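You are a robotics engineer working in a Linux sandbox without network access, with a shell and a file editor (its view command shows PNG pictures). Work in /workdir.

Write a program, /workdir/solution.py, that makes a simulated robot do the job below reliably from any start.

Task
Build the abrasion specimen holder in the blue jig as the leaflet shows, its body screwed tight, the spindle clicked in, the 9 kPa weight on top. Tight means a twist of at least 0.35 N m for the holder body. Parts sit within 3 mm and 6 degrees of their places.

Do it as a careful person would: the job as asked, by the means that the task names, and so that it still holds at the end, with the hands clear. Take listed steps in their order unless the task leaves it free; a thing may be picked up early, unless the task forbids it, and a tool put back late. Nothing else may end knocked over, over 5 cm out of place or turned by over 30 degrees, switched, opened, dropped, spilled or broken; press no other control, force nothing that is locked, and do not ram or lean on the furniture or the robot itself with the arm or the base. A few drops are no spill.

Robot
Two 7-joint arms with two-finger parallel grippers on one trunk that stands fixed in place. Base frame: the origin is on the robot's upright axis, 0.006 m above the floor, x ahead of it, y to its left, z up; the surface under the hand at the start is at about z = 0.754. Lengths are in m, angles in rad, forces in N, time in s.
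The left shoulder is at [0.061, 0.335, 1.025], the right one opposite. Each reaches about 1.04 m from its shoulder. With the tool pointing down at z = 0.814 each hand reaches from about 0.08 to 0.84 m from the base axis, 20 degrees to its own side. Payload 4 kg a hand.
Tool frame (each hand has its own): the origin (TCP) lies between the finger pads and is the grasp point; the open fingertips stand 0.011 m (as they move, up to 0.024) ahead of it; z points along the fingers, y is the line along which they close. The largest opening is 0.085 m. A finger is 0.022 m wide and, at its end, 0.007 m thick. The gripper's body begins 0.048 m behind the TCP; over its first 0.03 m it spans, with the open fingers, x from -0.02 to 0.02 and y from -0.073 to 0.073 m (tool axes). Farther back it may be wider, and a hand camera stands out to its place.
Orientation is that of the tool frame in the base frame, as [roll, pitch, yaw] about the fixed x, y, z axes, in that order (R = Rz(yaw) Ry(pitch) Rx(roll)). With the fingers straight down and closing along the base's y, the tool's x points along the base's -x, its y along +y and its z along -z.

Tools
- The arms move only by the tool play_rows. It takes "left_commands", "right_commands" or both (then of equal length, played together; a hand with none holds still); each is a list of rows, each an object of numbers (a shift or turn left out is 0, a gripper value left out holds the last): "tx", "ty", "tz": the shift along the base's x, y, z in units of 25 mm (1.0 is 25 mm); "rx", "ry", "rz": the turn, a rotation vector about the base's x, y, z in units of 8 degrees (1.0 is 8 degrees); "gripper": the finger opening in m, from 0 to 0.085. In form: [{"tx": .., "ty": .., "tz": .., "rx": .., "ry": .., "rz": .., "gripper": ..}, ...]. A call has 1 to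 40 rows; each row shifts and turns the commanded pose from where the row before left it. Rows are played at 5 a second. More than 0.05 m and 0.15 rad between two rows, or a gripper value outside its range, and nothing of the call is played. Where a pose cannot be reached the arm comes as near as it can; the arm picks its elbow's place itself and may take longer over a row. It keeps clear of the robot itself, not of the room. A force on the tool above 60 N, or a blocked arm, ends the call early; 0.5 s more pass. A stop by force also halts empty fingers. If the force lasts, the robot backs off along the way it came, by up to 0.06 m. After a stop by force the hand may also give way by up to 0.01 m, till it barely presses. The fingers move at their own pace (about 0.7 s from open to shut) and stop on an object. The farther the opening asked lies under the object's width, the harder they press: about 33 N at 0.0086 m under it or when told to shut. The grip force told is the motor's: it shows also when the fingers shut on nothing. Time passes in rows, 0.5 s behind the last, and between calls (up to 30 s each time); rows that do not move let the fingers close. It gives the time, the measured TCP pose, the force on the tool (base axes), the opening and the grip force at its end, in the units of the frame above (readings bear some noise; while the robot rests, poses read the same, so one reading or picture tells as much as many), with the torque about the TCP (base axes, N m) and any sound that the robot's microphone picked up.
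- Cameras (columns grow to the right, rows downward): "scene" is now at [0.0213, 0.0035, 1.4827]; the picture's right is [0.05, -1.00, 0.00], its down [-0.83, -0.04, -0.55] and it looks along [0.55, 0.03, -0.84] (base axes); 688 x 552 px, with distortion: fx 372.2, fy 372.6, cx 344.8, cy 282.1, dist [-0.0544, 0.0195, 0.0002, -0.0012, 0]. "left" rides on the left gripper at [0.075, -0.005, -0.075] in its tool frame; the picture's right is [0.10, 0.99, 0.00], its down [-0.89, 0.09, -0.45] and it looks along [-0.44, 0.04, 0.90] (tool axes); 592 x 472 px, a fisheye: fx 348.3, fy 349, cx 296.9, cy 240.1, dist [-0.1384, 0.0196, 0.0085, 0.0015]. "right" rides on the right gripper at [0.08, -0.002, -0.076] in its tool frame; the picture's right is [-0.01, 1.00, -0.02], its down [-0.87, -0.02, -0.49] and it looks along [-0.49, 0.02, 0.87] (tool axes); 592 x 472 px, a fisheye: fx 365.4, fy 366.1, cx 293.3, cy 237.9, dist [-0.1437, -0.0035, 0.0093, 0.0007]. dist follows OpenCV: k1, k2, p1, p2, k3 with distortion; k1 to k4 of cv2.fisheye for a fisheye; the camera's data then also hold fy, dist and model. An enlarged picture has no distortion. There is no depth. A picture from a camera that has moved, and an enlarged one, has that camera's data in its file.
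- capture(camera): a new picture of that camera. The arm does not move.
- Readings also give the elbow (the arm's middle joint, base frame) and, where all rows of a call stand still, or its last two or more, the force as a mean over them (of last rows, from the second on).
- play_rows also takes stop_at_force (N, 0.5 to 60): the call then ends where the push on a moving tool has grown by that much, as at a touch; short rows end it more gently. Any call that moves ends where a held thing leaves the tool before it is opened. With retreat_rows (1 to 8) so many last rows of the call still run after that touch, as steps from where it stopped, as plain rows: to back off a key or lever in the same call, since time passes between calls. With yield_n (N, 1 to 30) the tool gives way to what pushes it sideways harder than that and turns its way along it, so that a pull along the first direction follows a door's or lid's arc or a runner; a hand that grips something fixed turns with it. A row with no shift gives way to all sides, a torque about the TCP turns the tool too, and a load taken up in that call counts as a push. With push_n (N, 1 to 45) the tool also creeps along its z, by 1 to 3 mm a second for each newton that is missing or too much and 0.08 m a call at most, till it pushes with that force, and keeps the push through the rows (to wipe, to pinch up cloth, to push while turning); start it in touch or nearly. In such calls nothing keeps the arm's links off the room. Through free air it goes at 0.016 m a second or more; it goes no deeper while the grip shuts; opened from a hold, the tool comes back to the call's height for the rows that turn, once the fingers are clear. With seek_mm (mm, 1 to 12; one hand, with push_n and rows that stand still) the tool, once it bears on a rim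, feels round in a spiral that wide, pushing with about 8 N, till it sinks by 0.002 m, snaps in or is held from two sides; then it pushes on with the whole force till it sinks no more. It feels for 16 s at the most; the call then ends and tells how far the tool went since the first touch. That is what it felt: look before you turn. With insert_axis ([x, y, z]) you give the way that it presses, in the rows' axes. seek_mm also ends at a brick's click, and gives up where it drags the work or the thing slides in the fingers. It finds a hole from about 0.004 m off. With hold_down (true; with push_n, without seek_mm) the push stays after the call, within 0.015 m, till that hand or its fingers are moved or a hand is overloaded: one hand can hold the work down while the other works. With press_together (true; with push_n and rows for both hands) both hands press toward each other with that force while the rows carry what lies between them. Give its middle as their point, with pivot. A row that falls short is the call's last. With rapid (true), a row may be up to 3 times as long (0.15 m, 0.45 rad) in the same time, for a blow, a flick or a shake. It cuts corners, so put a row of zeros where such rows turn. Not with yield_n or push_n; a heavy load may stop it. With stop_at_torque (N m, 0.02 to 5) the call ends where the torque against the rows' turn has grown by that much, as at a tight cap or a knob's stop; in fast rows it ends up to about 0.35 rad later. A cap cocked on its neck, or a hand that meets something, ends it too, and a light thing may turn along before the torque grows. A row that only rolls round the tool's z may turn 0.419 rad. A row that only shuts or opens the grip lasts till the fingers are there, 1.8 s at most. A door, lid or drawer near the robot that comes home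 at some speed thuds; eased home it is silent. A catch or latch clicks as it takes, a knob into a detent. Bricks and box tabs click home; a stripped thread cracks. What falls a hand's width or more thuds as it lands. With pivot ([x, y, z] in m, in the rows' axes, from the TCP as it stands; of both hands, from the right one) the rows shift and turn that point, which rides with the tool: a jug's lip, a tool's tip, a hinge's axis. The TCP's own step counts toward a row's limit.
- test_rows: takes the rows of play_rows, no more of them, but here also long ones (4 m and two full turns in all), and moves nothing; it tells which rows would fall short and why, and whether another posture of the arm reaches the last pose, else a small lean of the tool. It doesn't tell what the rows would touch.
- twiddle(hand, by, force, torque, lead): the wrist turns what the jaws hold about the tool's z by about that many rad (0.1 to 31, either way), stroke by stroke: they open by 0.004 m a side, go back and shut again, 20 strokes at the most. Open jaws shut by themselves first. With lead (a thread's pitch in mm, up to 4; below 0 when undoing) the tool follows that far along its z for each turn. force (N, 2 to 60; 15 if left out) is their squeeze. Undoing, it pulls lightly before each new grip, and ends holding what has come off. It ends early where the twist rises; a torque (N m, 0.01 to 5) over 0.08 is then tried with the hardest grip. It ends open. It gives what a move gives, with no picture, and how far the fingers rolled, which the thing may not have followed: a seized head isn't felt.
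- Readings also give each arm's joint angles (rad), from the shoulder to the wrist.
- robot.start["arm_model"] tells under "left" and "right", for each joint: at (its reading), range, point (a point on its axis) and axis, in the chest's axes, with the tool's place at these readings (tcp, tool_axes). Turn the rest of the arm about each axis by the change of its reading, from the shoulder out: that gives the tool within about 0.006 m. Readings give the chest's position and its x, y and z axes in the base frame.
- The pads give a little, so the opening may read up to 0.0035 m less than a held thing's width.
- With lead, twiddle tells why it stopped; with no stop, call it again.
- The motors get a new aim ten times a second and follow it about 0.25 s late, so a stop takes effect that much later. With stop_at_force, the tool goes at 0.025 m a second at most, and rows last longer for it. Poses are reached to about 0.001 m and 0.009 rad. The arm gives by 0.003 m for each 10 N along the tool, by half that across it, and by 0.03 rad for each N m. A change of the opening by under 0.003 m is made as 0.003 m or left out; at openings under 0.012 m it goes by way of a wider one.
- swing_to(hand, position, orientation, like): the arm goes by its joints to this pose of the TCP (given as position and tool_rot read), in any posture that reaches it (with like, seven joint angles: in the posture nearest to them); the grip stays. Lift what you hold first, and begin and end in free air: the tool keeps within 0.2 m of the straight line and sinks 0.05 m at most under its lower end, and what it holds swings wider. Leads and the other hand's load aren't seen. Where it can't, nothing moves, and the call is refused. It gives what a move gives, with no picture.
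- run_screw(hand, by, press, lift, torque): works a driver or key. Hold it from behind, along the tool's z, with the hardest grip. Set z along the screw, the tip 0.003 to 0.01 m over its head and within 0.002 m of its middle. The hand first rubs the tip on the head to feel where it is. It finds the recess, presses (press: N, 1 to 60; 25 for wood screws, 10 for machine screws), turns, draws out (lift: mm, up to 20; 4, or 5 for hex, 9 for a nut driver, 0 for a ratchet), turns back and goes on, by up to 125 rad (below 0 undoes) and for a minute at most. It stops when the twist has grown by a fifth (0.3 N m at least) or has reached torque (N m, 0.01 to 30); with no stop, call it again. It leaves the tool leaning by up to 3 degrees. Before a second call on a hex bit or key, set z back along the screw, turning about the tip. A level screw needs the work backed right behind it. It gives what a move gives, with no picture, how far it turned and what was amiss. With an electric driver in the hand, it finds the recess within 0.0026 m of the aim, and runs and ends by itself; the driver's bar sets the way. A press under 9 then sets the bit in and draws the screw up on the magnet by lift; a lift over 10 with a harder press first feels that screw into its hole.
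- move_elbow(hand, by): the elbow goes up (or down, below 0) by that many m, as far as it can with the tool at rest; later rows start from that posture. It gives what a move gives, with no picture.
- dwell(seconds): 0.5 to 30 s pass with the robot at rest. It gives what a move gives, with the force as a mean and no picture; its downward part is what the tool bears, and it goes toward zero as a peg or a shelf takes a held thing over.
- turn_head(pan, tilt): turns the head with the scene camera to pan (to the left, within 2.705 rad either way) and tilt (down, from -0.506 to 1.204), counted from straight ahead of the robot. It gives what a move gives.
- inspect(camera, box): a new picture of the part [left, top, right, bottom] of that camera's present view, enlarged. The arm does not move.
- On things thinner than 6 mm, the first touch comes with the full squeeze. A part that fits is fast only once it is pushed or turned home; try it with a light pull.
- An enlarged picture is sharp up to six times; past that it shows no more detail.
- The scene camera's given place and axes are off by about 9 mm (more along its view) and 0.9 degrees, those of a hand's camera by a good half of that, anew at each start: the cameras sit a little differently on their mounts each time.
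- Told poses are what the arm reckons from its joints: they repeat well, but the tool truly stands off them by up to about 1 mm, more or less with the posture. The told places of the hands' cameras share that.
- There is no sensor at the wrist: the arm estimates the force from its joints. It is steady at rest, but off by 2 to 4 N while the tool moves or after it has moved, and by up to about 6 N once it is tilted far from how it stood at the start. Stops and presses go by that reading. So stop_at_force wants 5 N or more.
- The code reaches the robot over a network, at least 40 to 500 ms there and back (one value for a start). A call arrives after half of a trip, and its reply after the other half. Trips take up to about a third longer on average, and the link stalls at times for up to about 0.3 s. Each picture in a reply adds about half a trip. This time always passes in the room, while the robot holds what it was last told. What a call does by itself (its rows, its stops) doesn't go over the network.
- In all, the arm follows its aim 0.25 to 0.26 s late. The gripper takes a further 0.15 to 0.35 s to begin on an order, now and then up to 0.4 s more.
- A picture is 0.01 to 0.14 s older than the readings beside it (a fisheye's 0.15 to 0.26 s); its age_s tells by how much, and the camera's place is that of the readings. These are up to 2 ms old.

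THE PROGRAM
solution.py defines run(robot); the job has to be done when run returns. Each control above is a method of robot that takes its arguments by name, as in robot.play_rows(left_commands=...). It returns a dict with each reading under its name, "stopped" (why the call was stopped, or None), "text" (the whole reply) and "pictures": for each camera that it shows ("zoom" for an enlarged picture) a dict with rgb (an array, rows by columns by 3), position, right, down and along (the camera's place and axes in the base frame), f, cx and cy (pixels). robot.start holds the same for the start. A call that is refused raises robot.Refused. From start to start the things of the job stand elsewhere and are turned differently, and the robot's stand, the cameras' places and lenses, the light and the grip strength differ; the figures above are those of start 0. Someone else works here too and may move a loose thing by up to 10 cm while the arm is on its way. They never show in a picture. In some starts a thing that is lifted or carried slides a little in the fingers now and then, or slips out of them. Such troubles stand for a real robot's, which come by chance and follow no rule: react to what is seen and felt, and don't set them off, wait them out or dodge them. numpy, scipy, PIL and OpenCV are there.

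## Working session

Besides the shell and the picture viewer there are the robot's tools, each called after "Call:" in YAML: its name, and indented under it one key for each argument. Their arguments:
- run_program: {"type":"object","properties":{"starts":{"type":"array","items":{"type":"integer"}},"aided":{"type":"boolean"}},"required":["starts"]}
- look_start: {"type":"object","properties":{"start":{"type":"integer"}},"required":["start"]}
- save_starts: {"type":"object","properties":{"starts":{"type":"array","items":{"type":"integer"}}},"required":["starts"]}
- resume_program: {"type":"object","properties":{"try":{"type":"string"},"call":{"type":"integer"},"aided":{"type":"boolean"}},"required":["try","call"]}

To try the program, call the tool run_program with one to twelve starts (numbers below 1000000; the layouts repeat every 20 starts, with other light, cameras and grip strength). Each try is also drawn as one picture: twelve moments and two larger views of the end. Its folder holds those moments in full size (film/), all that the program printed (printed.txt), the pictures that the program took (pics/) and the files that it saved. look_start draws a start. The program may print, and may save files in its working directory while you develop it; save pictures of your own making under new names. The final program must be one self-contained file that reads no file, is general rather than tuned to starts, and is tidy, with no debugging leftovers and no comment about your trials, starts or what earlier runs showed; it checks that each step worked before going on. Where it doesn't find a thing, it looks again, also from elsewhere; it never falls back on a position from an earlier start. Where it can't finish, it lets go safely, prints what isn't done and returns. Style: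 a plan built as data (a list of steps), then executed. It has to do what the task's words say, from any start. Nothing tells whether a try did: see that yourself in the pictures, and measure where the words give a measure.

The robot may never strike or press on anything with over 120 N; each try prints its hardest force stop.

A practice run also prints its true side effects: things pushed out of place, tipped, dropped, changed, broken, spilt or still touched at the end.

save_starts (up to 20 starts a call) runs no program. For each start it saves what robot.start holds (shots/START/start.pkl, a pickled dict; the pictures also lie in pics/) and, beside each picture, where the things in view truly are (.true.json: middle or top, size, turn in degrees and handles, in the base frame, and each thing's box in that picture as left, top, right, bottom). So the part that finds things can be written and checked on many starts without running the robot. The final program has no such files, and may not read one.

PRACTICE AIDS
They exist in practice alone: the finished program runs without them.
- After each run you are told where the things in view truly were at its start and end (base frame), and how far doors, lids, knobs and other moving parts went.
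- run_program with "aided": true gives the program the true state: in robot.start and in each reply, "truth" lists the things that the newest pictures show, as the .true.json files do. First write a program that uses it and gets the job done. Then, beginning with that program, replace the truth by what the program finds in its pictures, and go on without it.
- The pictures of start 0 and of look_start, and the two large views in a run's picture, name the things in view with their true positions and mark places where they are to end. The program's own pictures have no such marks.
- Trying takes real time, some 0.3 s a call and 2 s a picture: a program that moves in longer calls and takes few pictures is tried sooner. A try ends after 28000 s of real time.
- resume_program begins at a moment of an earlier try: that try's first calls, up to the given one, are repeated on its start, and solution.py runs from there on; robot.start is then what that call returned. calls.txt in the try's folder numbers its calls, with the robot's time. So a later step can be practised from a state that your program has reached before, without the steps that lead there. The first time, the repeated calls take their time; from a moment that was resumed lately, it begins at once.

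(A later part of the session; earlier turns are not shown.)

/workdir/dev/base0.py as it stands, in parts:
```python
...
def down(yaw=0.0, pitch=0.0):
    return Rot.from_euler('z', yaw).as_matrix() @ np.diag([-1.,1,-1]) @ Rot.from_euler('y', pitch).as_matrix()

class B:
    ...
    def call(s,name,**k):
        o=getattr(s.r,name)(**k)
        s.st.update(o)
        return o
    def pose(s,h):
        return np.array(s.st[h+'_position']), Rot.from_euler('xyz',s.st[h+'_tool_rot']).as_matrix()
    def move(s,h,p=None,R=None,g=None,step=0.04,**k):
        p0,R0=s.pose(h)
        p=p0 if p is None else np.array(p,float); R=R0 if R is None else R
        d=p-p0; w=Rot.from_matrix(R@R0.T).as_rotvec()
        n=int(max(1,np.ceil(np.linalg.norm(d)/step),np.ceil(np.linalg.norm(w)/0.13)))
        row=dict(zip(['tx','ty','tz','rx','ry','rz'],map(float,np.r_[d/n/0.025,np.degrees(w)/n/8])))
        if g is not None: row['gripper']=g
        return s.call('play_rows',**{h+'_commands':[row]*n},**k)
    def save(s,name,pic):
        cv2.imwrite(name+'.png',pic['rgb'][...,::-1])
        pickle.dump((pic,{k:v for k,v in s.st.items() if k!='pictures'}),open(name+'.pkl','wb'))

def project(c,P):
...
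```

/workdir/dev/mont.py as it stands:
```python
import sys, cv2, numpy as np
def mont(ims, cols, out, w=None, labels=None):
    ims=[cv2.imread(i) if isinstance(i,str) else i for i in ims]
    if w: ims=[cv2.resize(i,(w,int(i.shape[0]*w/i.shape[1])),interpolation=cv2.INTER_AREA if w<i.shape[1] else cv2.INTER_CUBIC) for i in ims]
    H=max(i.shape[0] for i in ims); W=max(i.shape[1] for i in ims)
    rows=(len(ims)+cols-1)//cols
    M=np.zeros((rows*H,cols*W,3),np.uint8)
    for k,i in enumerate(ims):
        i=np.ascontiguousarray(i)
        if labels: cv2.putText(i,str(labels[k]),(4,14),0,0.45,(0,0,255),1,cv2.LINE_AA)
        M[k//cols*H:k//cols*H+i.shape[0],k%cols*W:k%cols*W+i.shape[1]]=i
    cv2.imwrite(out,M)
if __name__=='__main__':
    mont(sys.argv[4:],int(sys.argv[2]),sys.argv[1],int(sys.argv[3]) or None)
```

View /workdir/tmp/a.png

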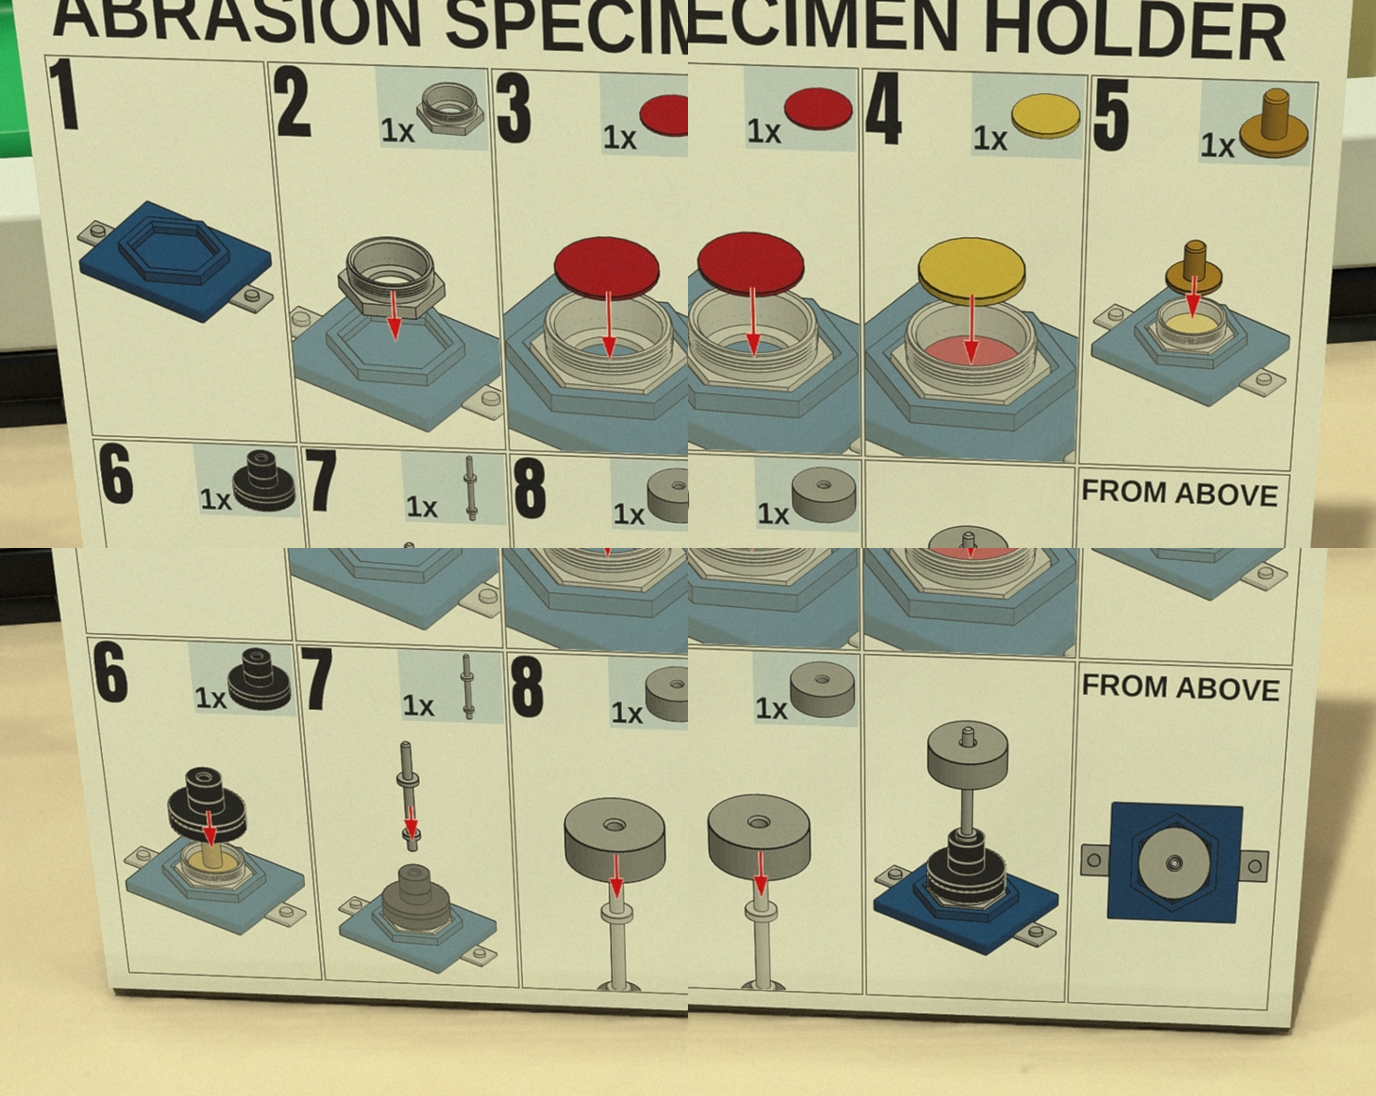

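View /workdir/tmp/b.png

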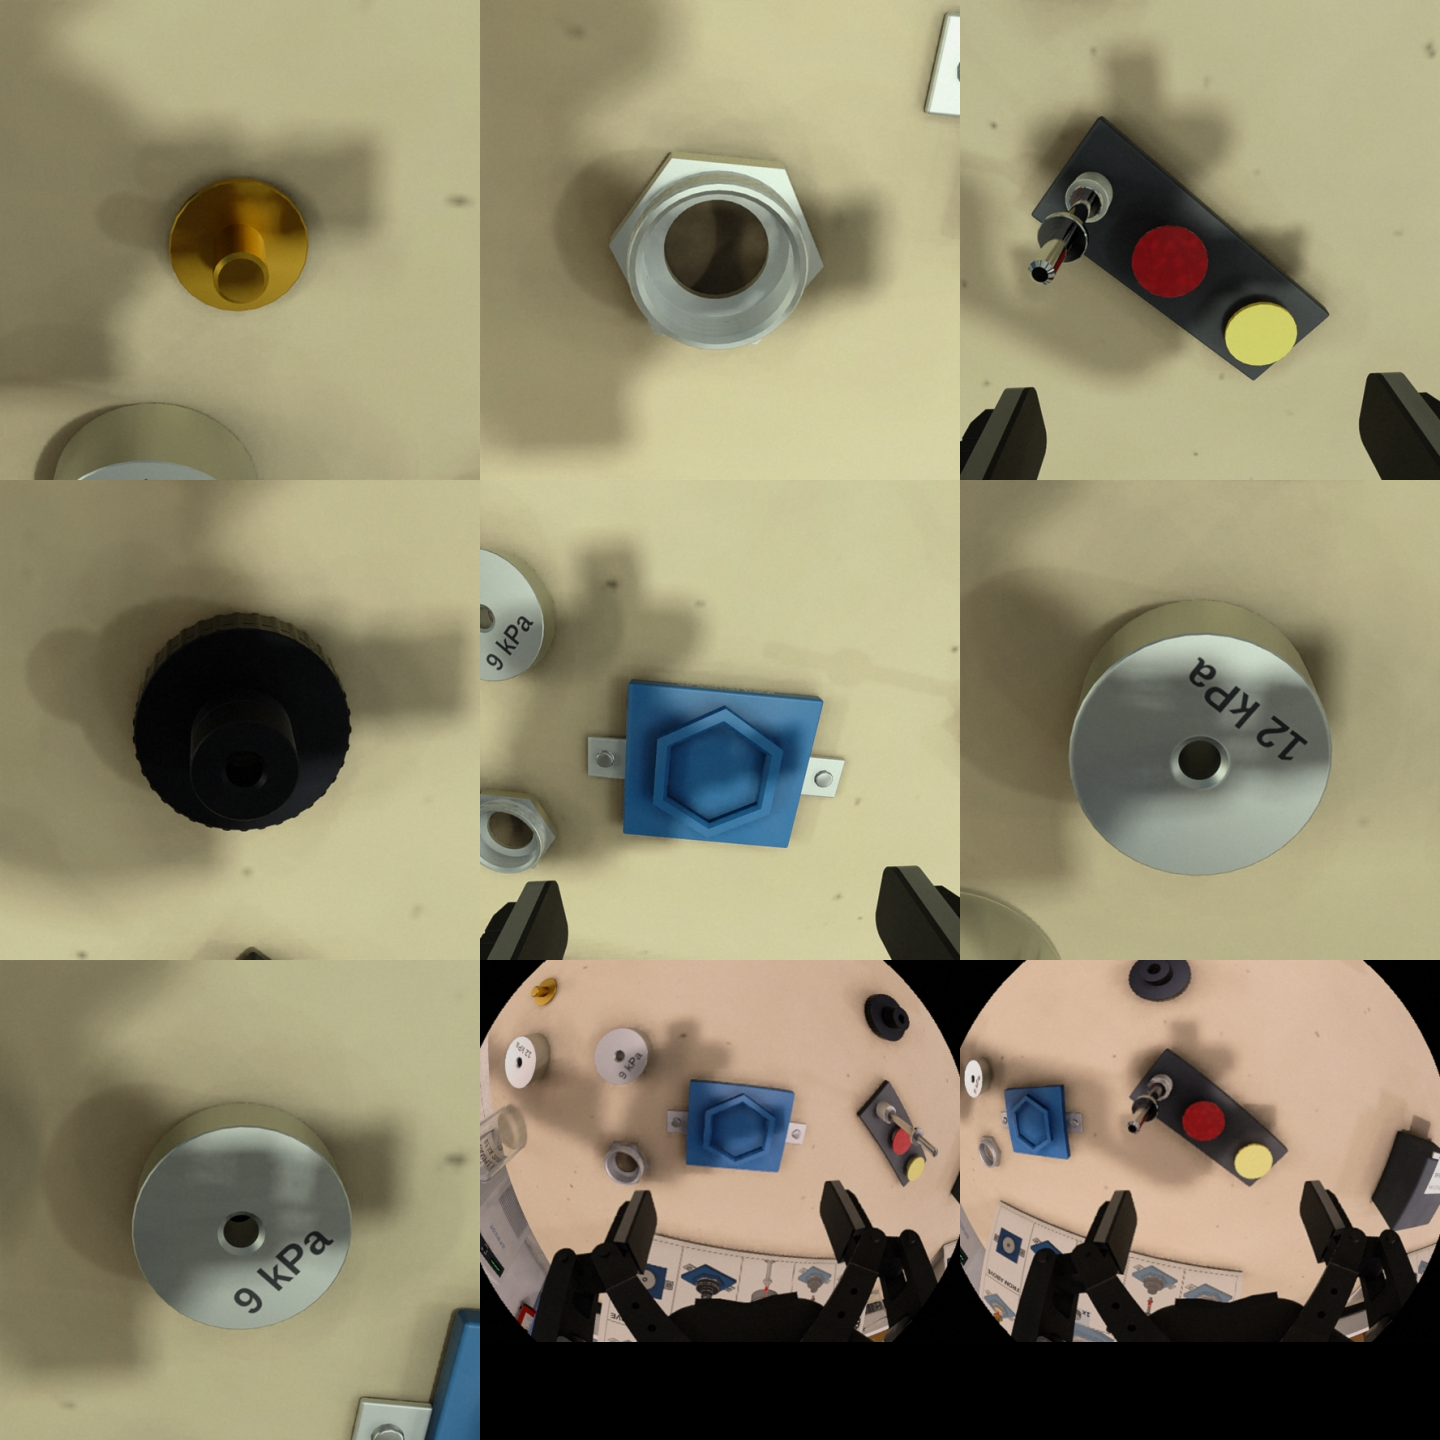

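```bash
cd /workdir; cat dev/base0.py > solution.py; cat >> solution.py <<'EOF'
def run(robot):
    b=B(robot)
    T={t['name']:t for t in robot.start['truth']}
    T['jig']={'centre':[0.475,-0.135,0.80]}
    def z(hand,n,size,tag=''):
        c=np.array(T[n]['centre'])
        o=b.call('capture',camera=hand); pic=o['pictures'][hand]
        u=project(pic,c)[0]; h=size/np.linalg.norm(c-pic['position'])*pic['f']
        try:
            o=b.call('inspect',camera=hand,box=[int(u[0]-h),int(u[1]-h),int(u[0]+h),int(u[1]+h)]); b.save(n.replace(' ','_')+tag+'_z',o['pictures']['zoom'])
        except robot.Refused as e: print(n,e)
    o=b.move('left',[0.37,0.2,1.0],down(np.radians(-43),-0.87))
    o=b.move('left',[0.37,0.2,0.845]); print(o['text'])
    for n,s in [('cloth specimen',0.03),('foam disc',0.03),('holder spindle',0.065),('disc stand',0.1)]: z('left',n,s)
    o=b.move('left',[0.37,0.2,0.9]); o=b.move('left',[0.34,0.16,0.9],down(np.radians(-90),-0.87));o=b.move('left',[0.34,0.16,0.845])
    z('left','holder body',0.04)
    o=b.move('left',[0.34,0.25,1.05])
    o=b.move('right',[0.30,-0.11,1.0],down(np.radians(-20),-0.87))
    o=b.move('right',[0.30,-0.11,0.845])
    z('right','jig',0.07)
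    z('right','clamp ring',0.04)
    z('right','thin loading weight',0.04)
    o=b.move('right',[0.30,-0.11,0.9]);o=b.move('right',[0.275,-0.2,0.9],down(np.radians(-90),-0.87));o=b.move('right',[0.275,-0.2,0.845])
    z('right','brass insert',0.03)
    o=b.move('right',[0.275,-0.2,1.0])
    o=b.move('right',[0.35,-0.05,1.0],down(np.radians(-90)))
    o=b.move('left',[0.35,0.12,1.012],down(np.radians(-90),-0.97))
    T['fing']={'centre':[0.35,-0.05,1.0]}
    for g in [0.085,0.055,0.038,0.012,0.0]:
        o=b.call('play_rows',right_commands=[{'gripper':g}]*3); print(g,o['right_grip_width'],o['right_position'],o['t'])
        z('left','fing',0.06,'%03d'%(g*1000))
    o=b.move('right',[0.35,-0.05,1.0],down(np.radians(0)),g=0.038)
    z('left','fing',0.06,'side')
EOF
```

```text
(no output)
```

Call:
run_program:
  starts: [8]
  aided: true

```text
start 8: the program ran to its end; ended at 46 s after 50 calls; force stops 0; side effects: none; picture: runs/003_start8/film.png
truly, at the start (base frame, m): clamp ring middle [0.503, -0.249, 0.801], turned 51.0 degrees; cloth specimen middle [0.481, 0.074, 0.816], turned -133.0 degrees; foam disc middle [0.524, 0.12, 0.817], turned -133.0 degrees; brass insert middle [0.275, -0.328, 0.805], turned -91.0 degrees; thin loading weight middle [0.385, -0.227, 0.802], turned 133.0 degrees; holder body middle [0.34, 0.044, 0.811], turned 18.0 degrees; holder spindle middle [0.448, 0.038, 0.857], turned -133.0 degrees; disc stand middle [0.489, 0.082, 0.807], turned -133.0 degrees; lab bottle middle [0.438, -0.436, 0.866], turned 33.0 degrees; thick loading weight middle [0.355, -0.356, 0.807], turned -132.0 degrees; label middle [0.52, 0.395, 0.87], turned -99.0 degrees; label feeder middle [0.564, 0.388, 0.831], turned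 -99.0 degrees; leaflet middle [0.762, -0.114, 0.93], turned -109.0 degrees
truly, at the end (base frame, m): clamp ring middle [0.503, -0.249, 0.801], turned 51.0 degrees; cloth specimen middle [0.481, 0.074, 0.816], turned -133.0 degrees; foam disc middle [0.524, 0.12, 0.817], turned -133.0 degrees; brass insert middle [0.275, -0.328, 0.805], turned -91.0 degrees; thin loading weight middle [0.385, -0.227, 0.802], turned 133.0 degrees; holder body middle [0.34, 0.044, 0.811], turned 18.0 degrees; holder spindle middle [0.448, 0.038, 0.857], turned -133.0 degrees; disc stand middle [0.489, 0.082, 0.807], turned -133.0 degrees; label middle [0.52, 0.395, 0.87], turned -99.0 degrees; thick loading weight middle [0.355, -0.356, 0.807], turned -132.0 degrees; label feeder middle [0.564, 0.388, 0.831], turned -99.0 degrees; lab bottle middle [0.438, -0.436, 0.866], turned 33.0 degrees; leaflet middle [0.762, -0.114, 0.93], turned -109.0 degrees
t: 5.0
left_position: [0.3736, 0.1969, 0.9999]
left_tool_rot: [-3.117, 0.831, 2.438]
left_contact_force: [-1.3, -1.3, -4.2]
left_ft_torque: [-0.19, -0.38, 0.04]
left_grip_width: 0.0852
left_grasp_force: 0.1
left_joint angles: [-1.611, 0.572, -2.007, 2.534, 1.171, 0.175, 2.508]
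left_elbow: [0.0358, 0.552, 1.3819]
left hand out of reach, approached as far as the arm can: row 1 (row 1: joint 4 at its end (1 is at the shoulder); short by 0.037 m and 0.0 rad)
right_position: [0.4759, -0.2629, 1.075]
right_tool_rot: [3.141, 0.002, 3.14]
right_contact_force: [-0.5, 0.2, -1.4]
right_ft_torque: [0.18, -0.11, -0.07]
right_grip_width: 0.0852
right_grasp_force: 0.0
right_joint angles: [-0.595, 0.529, -1.258, 1.428, 0.501, 1.539, 2.506]
right_elbow: [0.2261, -0.454, 1.3908]
left joints allow a turn about the tool's z of: [0.873, -6.283]
chest position: [0.0002, -0.0, 1.0244]
chest axes: [[1.0, 0.0, 0.0], [0.0, 1.0, 0.0], [0.0, 0.0, 1.0]]
head pan, tilt: [-0.278, 0.979]
0.085 0.0852 [0.3511, -0.0498, 0.9996] 34.0
0.055 0.0552 [0.3511, -0.0498, 0.9996] 36.0
0.038 0.0384 [0.3511, -0.0498, 0.9996] 38.0
0.012 0.0124 [0.3511, -0.0498, 0.9996] 40.2
0.0 0.0 [0.3511, -0.0498, 0.9996] 42.2
```

```bash
cd /workdir; R=runs/003_start8; ls $R/*_z.png; python3 dev/mont.py tmp/a.png 4 370 $R/*_z.png
```

```text
runs/003_start8/brass_insert_z.png
runs/003_start8/clamp_ring_z.png
runs/003_start8/cloth_specimen_z.png
runs/003_start8/disc_stand_z.png
runs/003_start8/fing000_z.png
runs/003_start8/fing012_z.png
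runs/003_start8/fing038_z.png
runs/003_start8/fing055_z.png
runs/003_start8/fing085_z.png
runs/003_start8/fingside_z.png
runs/003_start8/foam_disc_z.png
runs/003_start8/holder_body_z.png
runs/003_start8/holder_spindle_z.png
runs/003_start8/jig_z.png
runs/003_start8/thin_loading_weight_z.png
```

View /workdir/tmp/a.png

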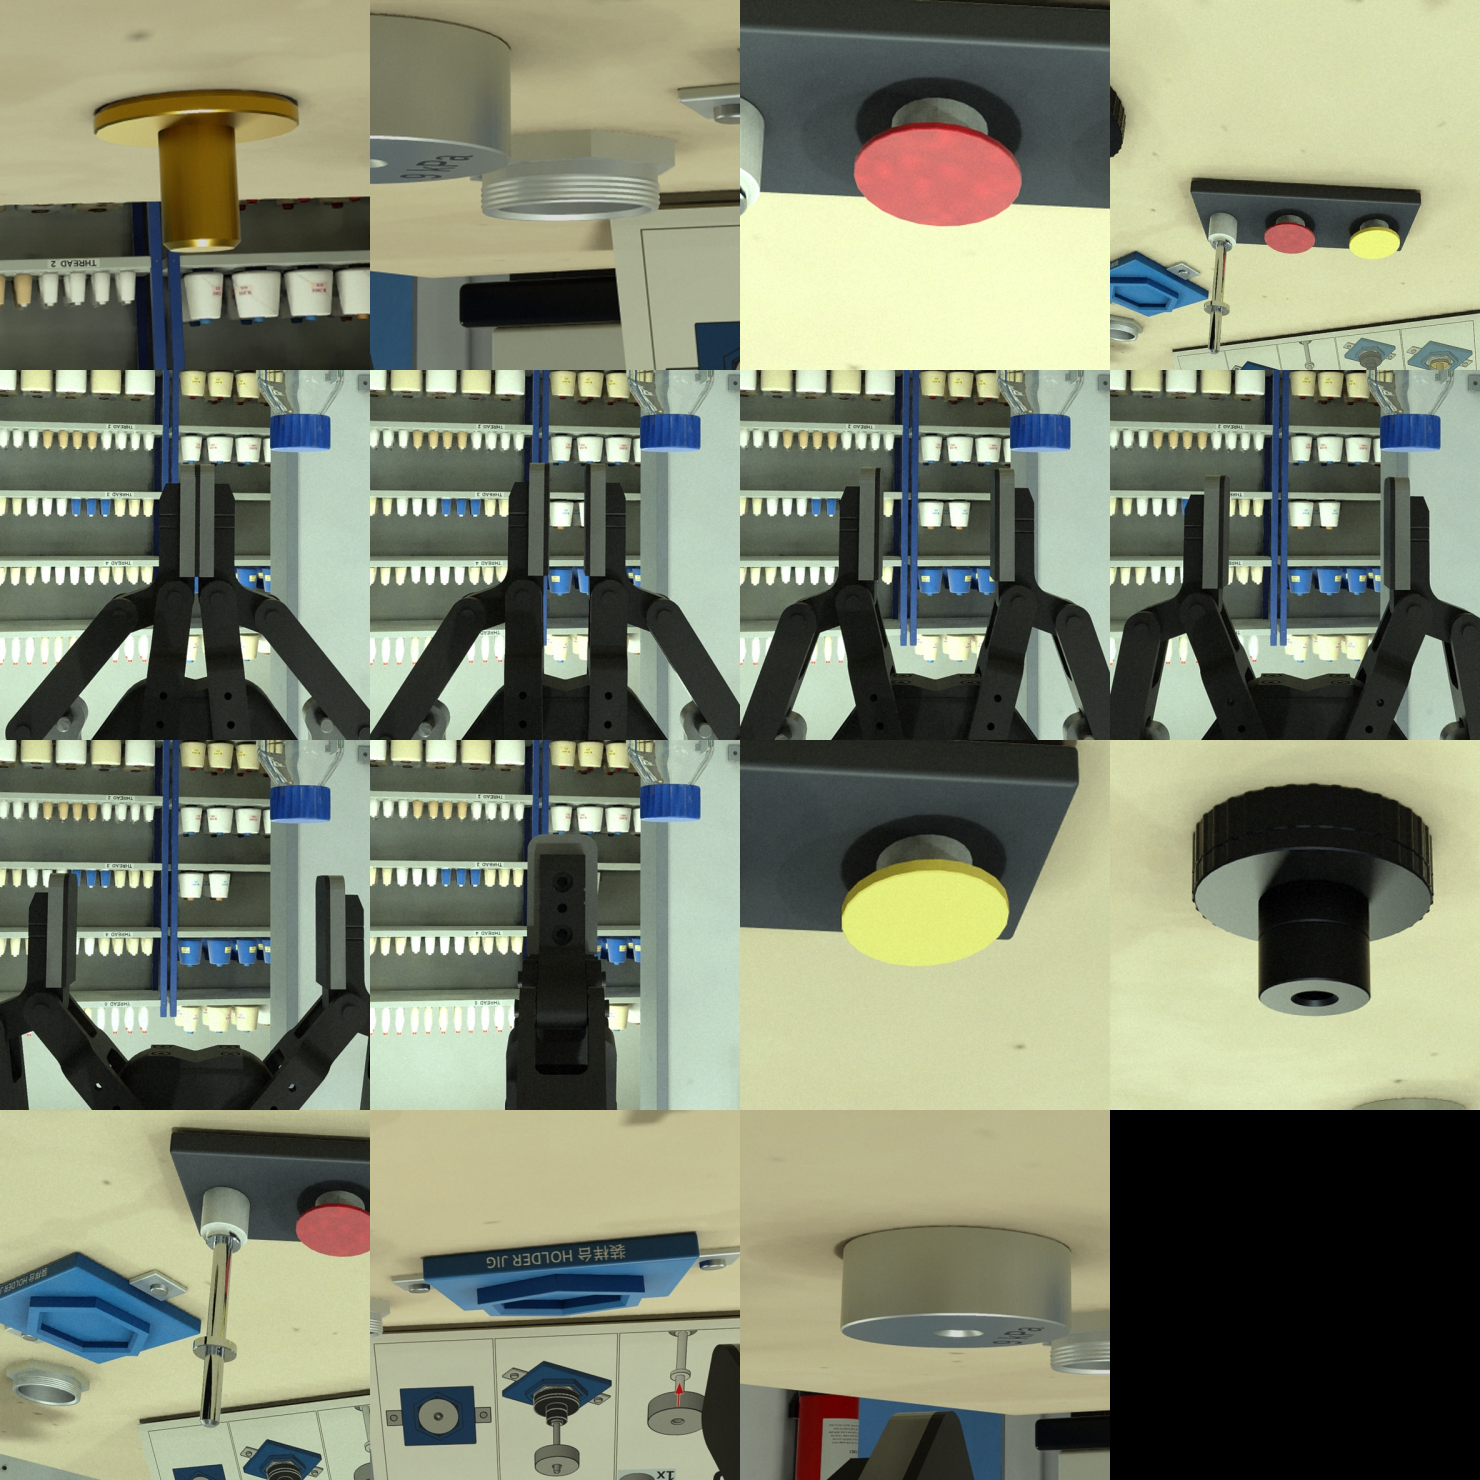

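```bash
cd /workdir; cat dev/base0.py > solution.py; cat >> solution.py <<'EOF'
def run(robot):
    b=B(robot)
    T={t['name']:t for t in robot.start['truth']}
    for h,sg in (('right',-1),('left',1)):
        p,R=b.pose(h)
        z=max(p[2]+0.06,1.1)
        b.move(h,[p[0]-0.03,p[1],z])
        q=b.st[h+'_joint angles']
        a=-sg*q[6]
        az=np.arctan2(sg*0.115,0.3)
        head=az+np.sign(a)*2.0
        o=b.move(h,[0.36,sg*0.45,z],down(head-np.pi))
        print(h,q,o[h+'_joint angles'],o[h+'_position'],o['stopped'])
    b.call('turn_head',pan=-0.05,tilt=1.0)
    o=b.call('capture',camera='scene'); b.save('sc',o['pictures']['scene'])
    o=b.call('inspect',camera='scene',box=[100,120,380,450]); b.save('scl',o['pictures']['zoom'])
    o=b.call('inspect',camera='scene',box=[320,120,600,450]); b.save('scr',o['pictures']['zoom'])
EOF
python3 - <<'EOF'
import json,numpy as np
names=['clamp ring','cloth specimen','foam disc','brass insert','holder body','holder spindle','thin loading weight']
for s in range(20):
    T={}
    for c in ['scene','right','left']:
        for t in json.load(open(f'/workdir/shots/{s}/pics/000_{c}.true.json'))['things']: T[t['name']]=t
    out=[]
    for n in names:
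        c=np.array(T[n]['centre'][:2])
        for m,t in T.items():
            if m==n or 'size' not in t or (m=='disc stand' and n in(names[1],names[2],names[5])) or (n,m) in [(names[1],names[2]),(names[2],names[1]),(names[5],names[1])]: continue
            a=np.radians(t['yaw']); d=c-t['centre'][:2]; l=np.abs([d@[np.cos(a),np.sin(a)],d@[-np.sin(a),np.cos(a)]])
            sz=np.array(t['size'][:2])/2
            g=np.linalg.norm(d)-sz.max() if abs(sz[0]-sz[1])<0.005 else np.linalg.norm(np.maximum(l-sz,0))
            if g<(0.13 if t['size'][2]>0.05 and m!=names[5] else 0.06): out.append(f"{n.split()[-1]}-{m.split()[-1]}({t['size'][2]}):{g:.3f}")
    print(s,*out)
EOF
```

```text
0 specimen-spindle(0.104):0.044 disc-bottle(0.239):0.120
1 specimen-spindle(0.105):0.053 specimen-jar(0.127):0.129 spindle-jar(0.127):0.119
2 body-stand(0.032):0.060
3 ring-stand(0.029):0.058 specimen-spindle(0.098):0.043 specimen-leaflet(0.259):0.123 disc-leaflet(0.259):0.104
4 specimen-spindle(0.102):0.042 weight-feeder(0.078):0.088
5 specimen-spindle(0.094):0.053 specimen-leaflet(0.255):0.112 disc-leaflet(0.255):0.120 body-leaflet(0.255):0.110 spindle-body(0.036):0.043 spindle-leaflet(0.255):0.129 weight-leaflet(0.255):0.095
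6 ring-weight(0.02):0.052 specimen-spindle(0.094):0.038 weight-ring(0.016):0.051
7 ring-bottle(0.21):0.117 specimen-spindle(0.095):0.045 insert-body(0.037):0.046 body-insert(0.024):0.055 weight-leaflet(0.248):0.070
8 ring-leaflet(0.275):0.101 specimen-spindle(0.097):0.040 insert-weight(0.03):0.053
9 specimen-spindle(0.091):0.047 specimen-leaflet(0.253):0.113 disc-leaflet(0.253):0.126 insert-body(0.035):0.057 body-weight(0.019):0.054 spindle-leaflet(0.253):0.122 weight-body(0.035):0.054
10 specimen-spindle(0.097):0.056 body-stand(0.029):0.056 spindle-body(0.037):0.057 weight-feeder(0.072):0.121 weight-stand(0.029):0.047
11 specimen-spindle(0.092):0.037 disc-leaflet(0.257):0.111 body-weight(0.032):0.052 weight-stand(0.027):0.058
12 specimen-spindle(0.089):0.041 specimen-leaflet(0.248):0.099 disc-leaflet(0.248):0.126 body-leaflet(0.248):0.072 spindle-leaflet(0.248):0.080 weight-jar(0.122):0.109
13 ring-insert(0.025):0.052 specimen-spindle(0.099):0.044 insert-ring(0.017):0.041
14 specimen-spindle(0.096):0.040 weight-leaflet(0.25):0.107
15 specimen-spindle(0.09):0.039 insert-stand(0.027):0.055
16 ring-flask(0.152):0.095 specimen-spindle(0.113):0.037 disc-flask(0.152):0.096
17 specimen-spindle(0.088):0.040 insert-leaflet(0.247):0.126 weight-weight(0.027):0.056
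18 ring-weight(0.028):0.043 specimen-spindle(0.097):0.053
19 specimen-spindle(0.11):0.044 body-weight(0.023):0.058 weight-body(0.042):0.058
```

Call:
run_program:
  starts: [1,2,4,6,11]
  aided: true

```text
start 1: the program ran to its end; ended at 11 s after 8 calls; force stops 0; side effects: none; picture: runs/004_start1/film.png
truly, at the start (base frame, m): clamp ring middle [0.603, -0.068, 0.699], turned -11.0 degrees; cloth specimen middle [0.49, 0.122, 0.715], turned -85.0 degrees; foam disc middle [0.485, 0.183, 0.716], turned -85.0 degrees; brass insert middle [0.494, -0.222, 0.703], turned -42.0 degrees; thin loading weight middle [0.427, -0.06, 0.701], turned 118.0 degrees; holder body middle [0.392, 0.211, 0.71], turned 109.0 degrees; holder spindle middle [0.51, 0.064, 0.755], turned -109.0 degrees; reagent jar middle [0.656, 0.118, 0.753], turned -123.0 degrees; disc stand middle [0.489, 0.133, 0.705], turned -85.0 degrees; label middle [0.56, 0.423, 0.763], turned -101.0 degrees; leaflet middle [0.802, -0.182, 0.819], turned -112.0 degrees; thick loading weight middle [0.35, -0.326, 0.705], turned -70.0 degrees; label feeder middle [0.601, 0.415, 0.726], turned -101.0 degrees
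truly, at the end (base frame, m): clamp ring middle [0.603, -0.068, 0.699], turned -11.0 degrees; cloth specimen middle [0.49, 0.122, 0.715], turned -85.0 degrees; foam disc middle [0.485, 0.183, 0.716], turned -85.0 degrees; brass insert middle [0.494, -0.222, 0.703], turned -42.0 degrees; thin loading weight middle [0.427, -0.06, 0.701], turned 118.0 degrees; holder body middle [0.392, 0.211, 0.71], turned 109.0 degrees; holder spindle middle [0.51, 0.064, 0.755], turned -109.0 degrees; label middle [0.56, 0.423, 0.763], turned -101.0 degrees; thick loading weight middle [0.35, -0.326, 0.705], turned -70.0 degrees; label feeder middle [0.601, 0.415, 0.726], turned -101.0 degrees
right [-0.087, 0.452, -0.778, 1.229, 0.311, 1.578, 2.508] [-0.714, 0.035, -0.333, 1.653, 0.005, 1.456, 2.012] [0.3591, -0.4505, 1.1] None
left [-0.237, 0.424, -0.885, 1.299, 0.325, 1.562, 2.538] [-0.831, 0.044, -0.457, 1.649, 0.014, 1.454, 2.004] [0.3596, 0.4511, 1.0988] None

start 2: the program ran to its end; ended at 9 s after 8 calls; force stops 0; side effects: none; picture: runs/004_start2/film.png
truly, at the start (base frame, m): clamp ring middle [0.257, 0.02, 0.835], turned 139.0 degrees; cloth specimen middle [0.447, 0.183, 0.852], turned -79.0 degrees; foam disc middle [0.434, 0.245, 0.853], turned -79.0 degrees; brass insert middle [0.297, -0.084, 0.839], turned -25.0 degrees; thin loading weight middle [0.407, -0.152, 0.837], turned -60.0 degrees; holder body middle [0.344, 0.289, 0.846], turned -141.0 degrees; holder spindle middle [0.437, 0.114, 0.892], turned 10.0 degrees; disc stand middle [0.444, 0.194, 0.842], turned -79.0 degrees; thick loading weight middle [0.301, -0.278, 0.842], turned -60.0 degrees; leaflet middle [0.721, -0.028, 0.967], turned -98.0 degrees; lab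 beaker middle [0.47, -0.375, 0.876], turned 148.0 degrees; label middle [0.499, 0.532, 0.905], turned -100.0 degrees; label feeder middle [0.544, 0.524, 0.865], turned -100.0 degrees; lab bottle middle [0.777, 0.36, 0.901], turned -156.0 degrees
truly, at the end (base frame, m): clamp ring middle [0.257, 0.02, 0.835], turned 139.0 degrees; cloth specimen middle [0.447, 0.183, 0.852], turned -79.0 degrees; foam disc middle [0.434, 0.245, 0.853], turned -79.0 degrees; brass insert middle [0.297, -0.084, 0.839], turned -25.0 degrees; thin loading weight middle [0.407, -0.152, 0.837], turned -60.0 degrees; holder body middle [0.344, 0.289, 0.846], turned -141.0 degrees; holder spindle middle [0.437, 0.114, 0.892], turned 10.0 degrees; label middle [0.499, 0.532, 0.905], turned -100.0 degrees; lab beaker middle [0.47, -0.375, 0.876], turned 148.0 degrees; label feeder middle [0.544, 0.524, 0.865], turned -100.0 degrees; thick loading weight middle [0.301, -0.278, 0.842], turned -60.0 degrees; disc stand middle [0.444, 0.194, 0.842], turned -79.0 degrees
right [0.178, 0.281, -0.527, 1.152, 0.143, 1.74, 2.477] [-0.405, 0.028, -0.017, 1.419, -0.002, 1.695, 2.021] [0.3601, -0.4504, 1.1749] None
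left [-0.25, 0.117, -0.71, 1.391, 0.079, 1.656, 2.691] [-0.644, 0.033, -0.267, 1.454, 0.005, 1.656, 2.007] [0.3606, 0.4503, 1.1622] None

start 4: the program ran to its end; ended at 11 s after 8 calls; force stops 0; side effects: none; picture: runs/004_start4/film.png
truly, at the start (base frame, m): clamp ring middle [0.652, -0.232, 0.765], turned 38.0 degrees; cloth specimen middle [0.575, 0.051, 0.781], turned -120.0 degrees; foam disc middle [0.608, 0.108, 0.782], turned -120.0 degrees; brass insert middle [0.787, -0.342, 0.769], turned -71.0 degrees; thin loading weight middle [0.656, 0.237, 0.767], turned 119.0 degrees; holder body middle [0.588, -0.081, 0.776], turned -41.0 degrees; holder spindle middle [0.549, 0.007, 0.824], turned -114.0 degrees; label middle [0.627, 0.382, 0.834], turned -84.0 degrees; disc stand middle [0.581, 0.062, 0.771], turned -120.0 degrees; thick loading weight middle [0.654, -0.383, 0.772], turned -106.0 degrees; label feeder middle [0.671, 0.387, 0.795], turned -84.0 degrees; blue mailer right inner wall middle [0.48, 0.527, 0.758], turned to 0.0 degrees (shut 90.0, open 0.0)
truly, at the end (base frame, m): clamp ring middle [0.652, -0.232, 0.765], turned 38.0 degrees; cloth specimen middle [0.575, 0.051, 0.781], turned -120.0 degrees; foam disc middle [0.608, 0.108, 0.782], turned -120.0 degrees; brass insert middle [0.787, -0.342, 0.769], turned -71.0 degrees; thin loading weight middle [0.656, 0.237, 0.767], turned 119.0 degrees; holder body middle [0.588, -0.081, 0.776], turned -41.0 degrees; holder spindle middle [0.549, 0.007, 0.824], turned -114.0 degrees; blue mailer right inner wall middle [0.48, 0.527, 0.758], turned to 0.0 degrees (shut 90.0, open 0.0); blue mailer right wall top middle [0.487, 0.56, 0.758], turned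 to 0.0 degrees (shut 90.0, open 0.0); label middle [0.627, 0.382, 0.834], turned -84.0 degrees; blue mailer right front ear middle [0.411, 0.619, 0.758], turned to -0.0 degrees (shut 90.0, open 0.0); blue mailer right outer wall middle [0.493, 0.594, 0.758], turned to -0.0 degrees (shut 90.0, open 0.0); blue mailer right back ear middle [0.579, 0.587, 0.758], turned to 0.0 degrees (shut 90.0, open 0.0); label feeder middle [0.671, 0.387, 0.795], turned -84.0 degrees; thick loading weight middle [0.654, -0.383, 0.772], turned -106.0 degrees
truly, parts that move: blue mailer right inner wall turns from 90 (shut) to 0 (open) degrees: 0 at the start, 0 to 0 on the way, 0 at the end; blue mailer right wall top turns from 90 (shut) to 0 (open) degrees: 0 at the start, 0 to 0 on the way, 0 at the end; blue mailer right front ear turns from 90 (shut) to 0 (open) degrees: -0 at the start, -0 to -0 on the way, -0 at the end; blue mailer right outer wall turns from 90 (shut) to 0 (open) degrees: -0 at the start, -0 to -0 on the way, -0 at the end; blue mailer right back ear turns from 90 (shut) to 0 (open) degrees: 0 at the start, 0 to 0 on the way, 0 at the end
right [-0.239, 0.415, -0.871, 1.307, 0.314, 1.557, 2.552] [-0.813, 0.042, -0.443, 1.646, 0.017, 1.457, 2.0] [0.3598, -0.4505, 1.1004] None
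left [-0.272, 0.387, -0.853, 1.335, 0.29, 1.541, 2.592] [-0.801, 0.038, -0.428, 1.653, 0.009, 1.454, 2.007] [0.3591, 0.4492, 1.0994] None

start 6: the program ran to its end; ended at 11 s after 8 calls; force stops 0; side effects: none; picture: runs/004_start6/film.png
truly, at the start (base frame, m): clamp ring middle [0.267, 0.023, 0.658], turned 25.0 degrees; cloth specimen middle [0.333, 0.234, 0.673], turned -67.0 degrees; foam disc middle [0.309, 0.289, 0.674], turned -67.0 degrees; brass insert middle [0.215, 0.244, 0.662], turned -118.0 degrees; thin loading weight middle [0.263, 0.101, 0.66], turned 162.0 degrees; holder body middle [0.487, 0.119, 0.668], turned 167.0 degrees; holder spindle middle [0.351, 0.191, 0.713], turned -46.0 degrees; conical flask middle [0.528, 0.51, 0.717], turned 45.0 degrees; leaflet middle [0.658, 0.12, 0.772], turned -82.0 degrees; label middle [0.32, 0.506, 0.719], turned -83.0 degrees; label feeder middle [0.359, 0.511, 0.685], turned -83.0 degrees; thick loading weight middle [0.348, -0.116, 0.664], turned -128.0 degrees; blue mailer right inner wall middle [0.392, 0.648, 0.651], turned to 0.0 degrees (shut 90.0, open 0.0); leaflet middle [0.62, 0.818, 0.772], turned -83.0 degrees; blue mailer right wall top middle [0.371, 0.669, 0.651], turned to 0.0 degrees (shut 90.0, open 0.0); blue mailer right outer wall middle [0.349, 0.69, 0.651], turned to -0.0 degrees (shut 90.0, open 0.0)
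truly, at the end (base frame, m): clamp ring middle [0.267, 0.023, 0.658], turned 25.0 degrees; cloth specimen middle [0.333, 0.234, 0.673], turned -67.0 degrees; foam disc middle [0.309, 0.289, 0.674], turned -67.0 degrees; brass insert middle [0.215, 0.244, 0.662], turned -118.0 degrees; thin loading weight middle [0.263, 0.101, 0.66], turned 162.0 degrees; holder body middle [0.487, 0.119, 0.668], turned 167.0 degrees; holder spindle middle [0.351, 0.191, 0.713], turned -46.0 degrees; label middle [0.32, 0.506, 0.719], turned -83.0 degrees; label feeder middle [0.359, 0.511, 0.685], turned -83.0 degrees; conical flask middle [0.528, 0.51, 0.717], turned 45.0 degrees
truly, parts that move: blue mailer right inner wall turns from 90 (shut) to 0 (open) degrees: 0 at the start, 0 to 0 on the way, 0 at the end; blue mailer right wall top turns from 90 (shut) to 0 (open) degrees: 0 at the start, 0 to 0 on the way, 0 at the end; blue mailer right outer wall turns from 90 (shut) to 0 (open) degrees: -0 at the start, -0 to -0 on the way, -0 at the end; blue mailer right back ear turns from 90 (shut) to 0 (open) degrees: 0 at the start, 0 to 0 on the way, 0 at the end; blue mailer right front ear turns from 90 (shut) to 0 (open) degrees: -0 at the start, -0 to -0 on the way, -0 at the end
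right [0.663, 0.449, -0.105, 1.112, 0.044, 1.583, 2.386] [0.003, 0.016, 0.407, 1.669, -0.012, 1.461, 2.035] [0.3589, -0.4502, 1.1008] None
left [-0.047, 0.485, 0.735, 1.14, -0.318, 1.623, -2.436] [0.18, 0.007, 0.574, 1.681, -0.005, 1.449, -1.972] [0.3602, 0.4494, 1.0993] None

start 11: the program ran to its end; ended at 11 s after 8 calls; force stops 0; side effects: none; picture: runs/004_start11/film.png
truly, at the start (base frame, m): clamp ring middle [0.312, -0.231, 0.671], turned 45.0 degrees; cloth specimen middle [0.495, -0.08, 0.685], turned -133.0 degrees; foam disc middle [0.535, -0.038, 0.686], turned -133.0 degrees; brass insert middle [0.304, -0.002, 0.675], turned 50.0 degrees; thin loading weight middle [0.379, -0.088, 0.672], turned 36.0 degrees; holder body middle [0.314, -0.383, 0.681], turned 174.0 degrees; holder spindle middle [0.465, -0.113, 0.724], turned -133.0 degrees; reagent jar middle [0.661, -0.573, 0.726], turned -31.0 degrees; label middle [0.48, 0.254, 0.736], turned -105.0 degrees; leaflet middle [0.678, -0.244, 0.791], turned -110.0 degrees; disc stand middle [0.503, -0.072, 0.676], turned -133.0 degrees; label feeder middle [0.521, 0.243, 0.699], turned -105.0 degrees; conical flask middle [0.67, 0.15, 0.733], turned -165.0 degrees; crease tester load arm middle [0.934, -0.441, 1.026], turned to 90.0 degrees (shut 0.0, open 90.0); thick loading weight middle [0.251, -0.431, 0.679], turned -76.0 degrees
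truly, at the end (base frame, m): clamp ring middle [0.312, -0.231, 0.671], turned 45.0 degrees; cloth specimen middle [0.495, -0.08, 0.685], turned -133.0 degrees; foam disc middle [0.535, -0.038, 0.686], turned -133.0 degrees; brass insert middle [0.304, -0.002, 0.675], turned 50.0 degrees; thin loading weight middle [0.379, -0.088, 0.672], turned 36.0 degrees; holder body middle [0.314, -0.383, 0.681], turned 174.0 degrees; holder spindle middle [0.465, -0.113, 0.724], turned -133.0 degrees; label middle [0.48, 0.254, 0.736], turned -105.0 degrees; thick loading weight middle [0.251, -0.431, 0.679], turned -76.0 degrees; blue mailer right front ear middle [0.47, 0.459, 0.664], turned to -0.0 degrees (shut 90.0, open 0.0)
truly, parts that move: crease tester load arm turns from 0 (shut) to 90 (open) degrees: 90 at the start, 90 to 90 on the way, 90 at the end; blue mailer right front ear turns from 90 (shut) to 0 (open) degrees: -0 at the start, -0 to -0 on the way, -0 at the end
right [0.138, 0.56, 0.892, 1.079, -0.428, 1.676, -2.515] [0.375, 0.009, 0.78, 1.679, -0.009, 1.457, -1.958] [0.3603, -0.4495, 1.1001] None
left [0.412, 0.38, -0.37, 1.236, 0.134, 1.546, 2.379] [-0.239, 0.019, 0.154, 1.67, -0.005, 1.449, 2.026] [0.3597, 0.4505, 1.0992] None
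```

```bash
cd /workdir; python3 dev/mont.py tmp/a.png 3 500 runs/004_start{1,2,4,6,11}/sc.png runs/004_start1/scl.png
```

```text
(no output)
```

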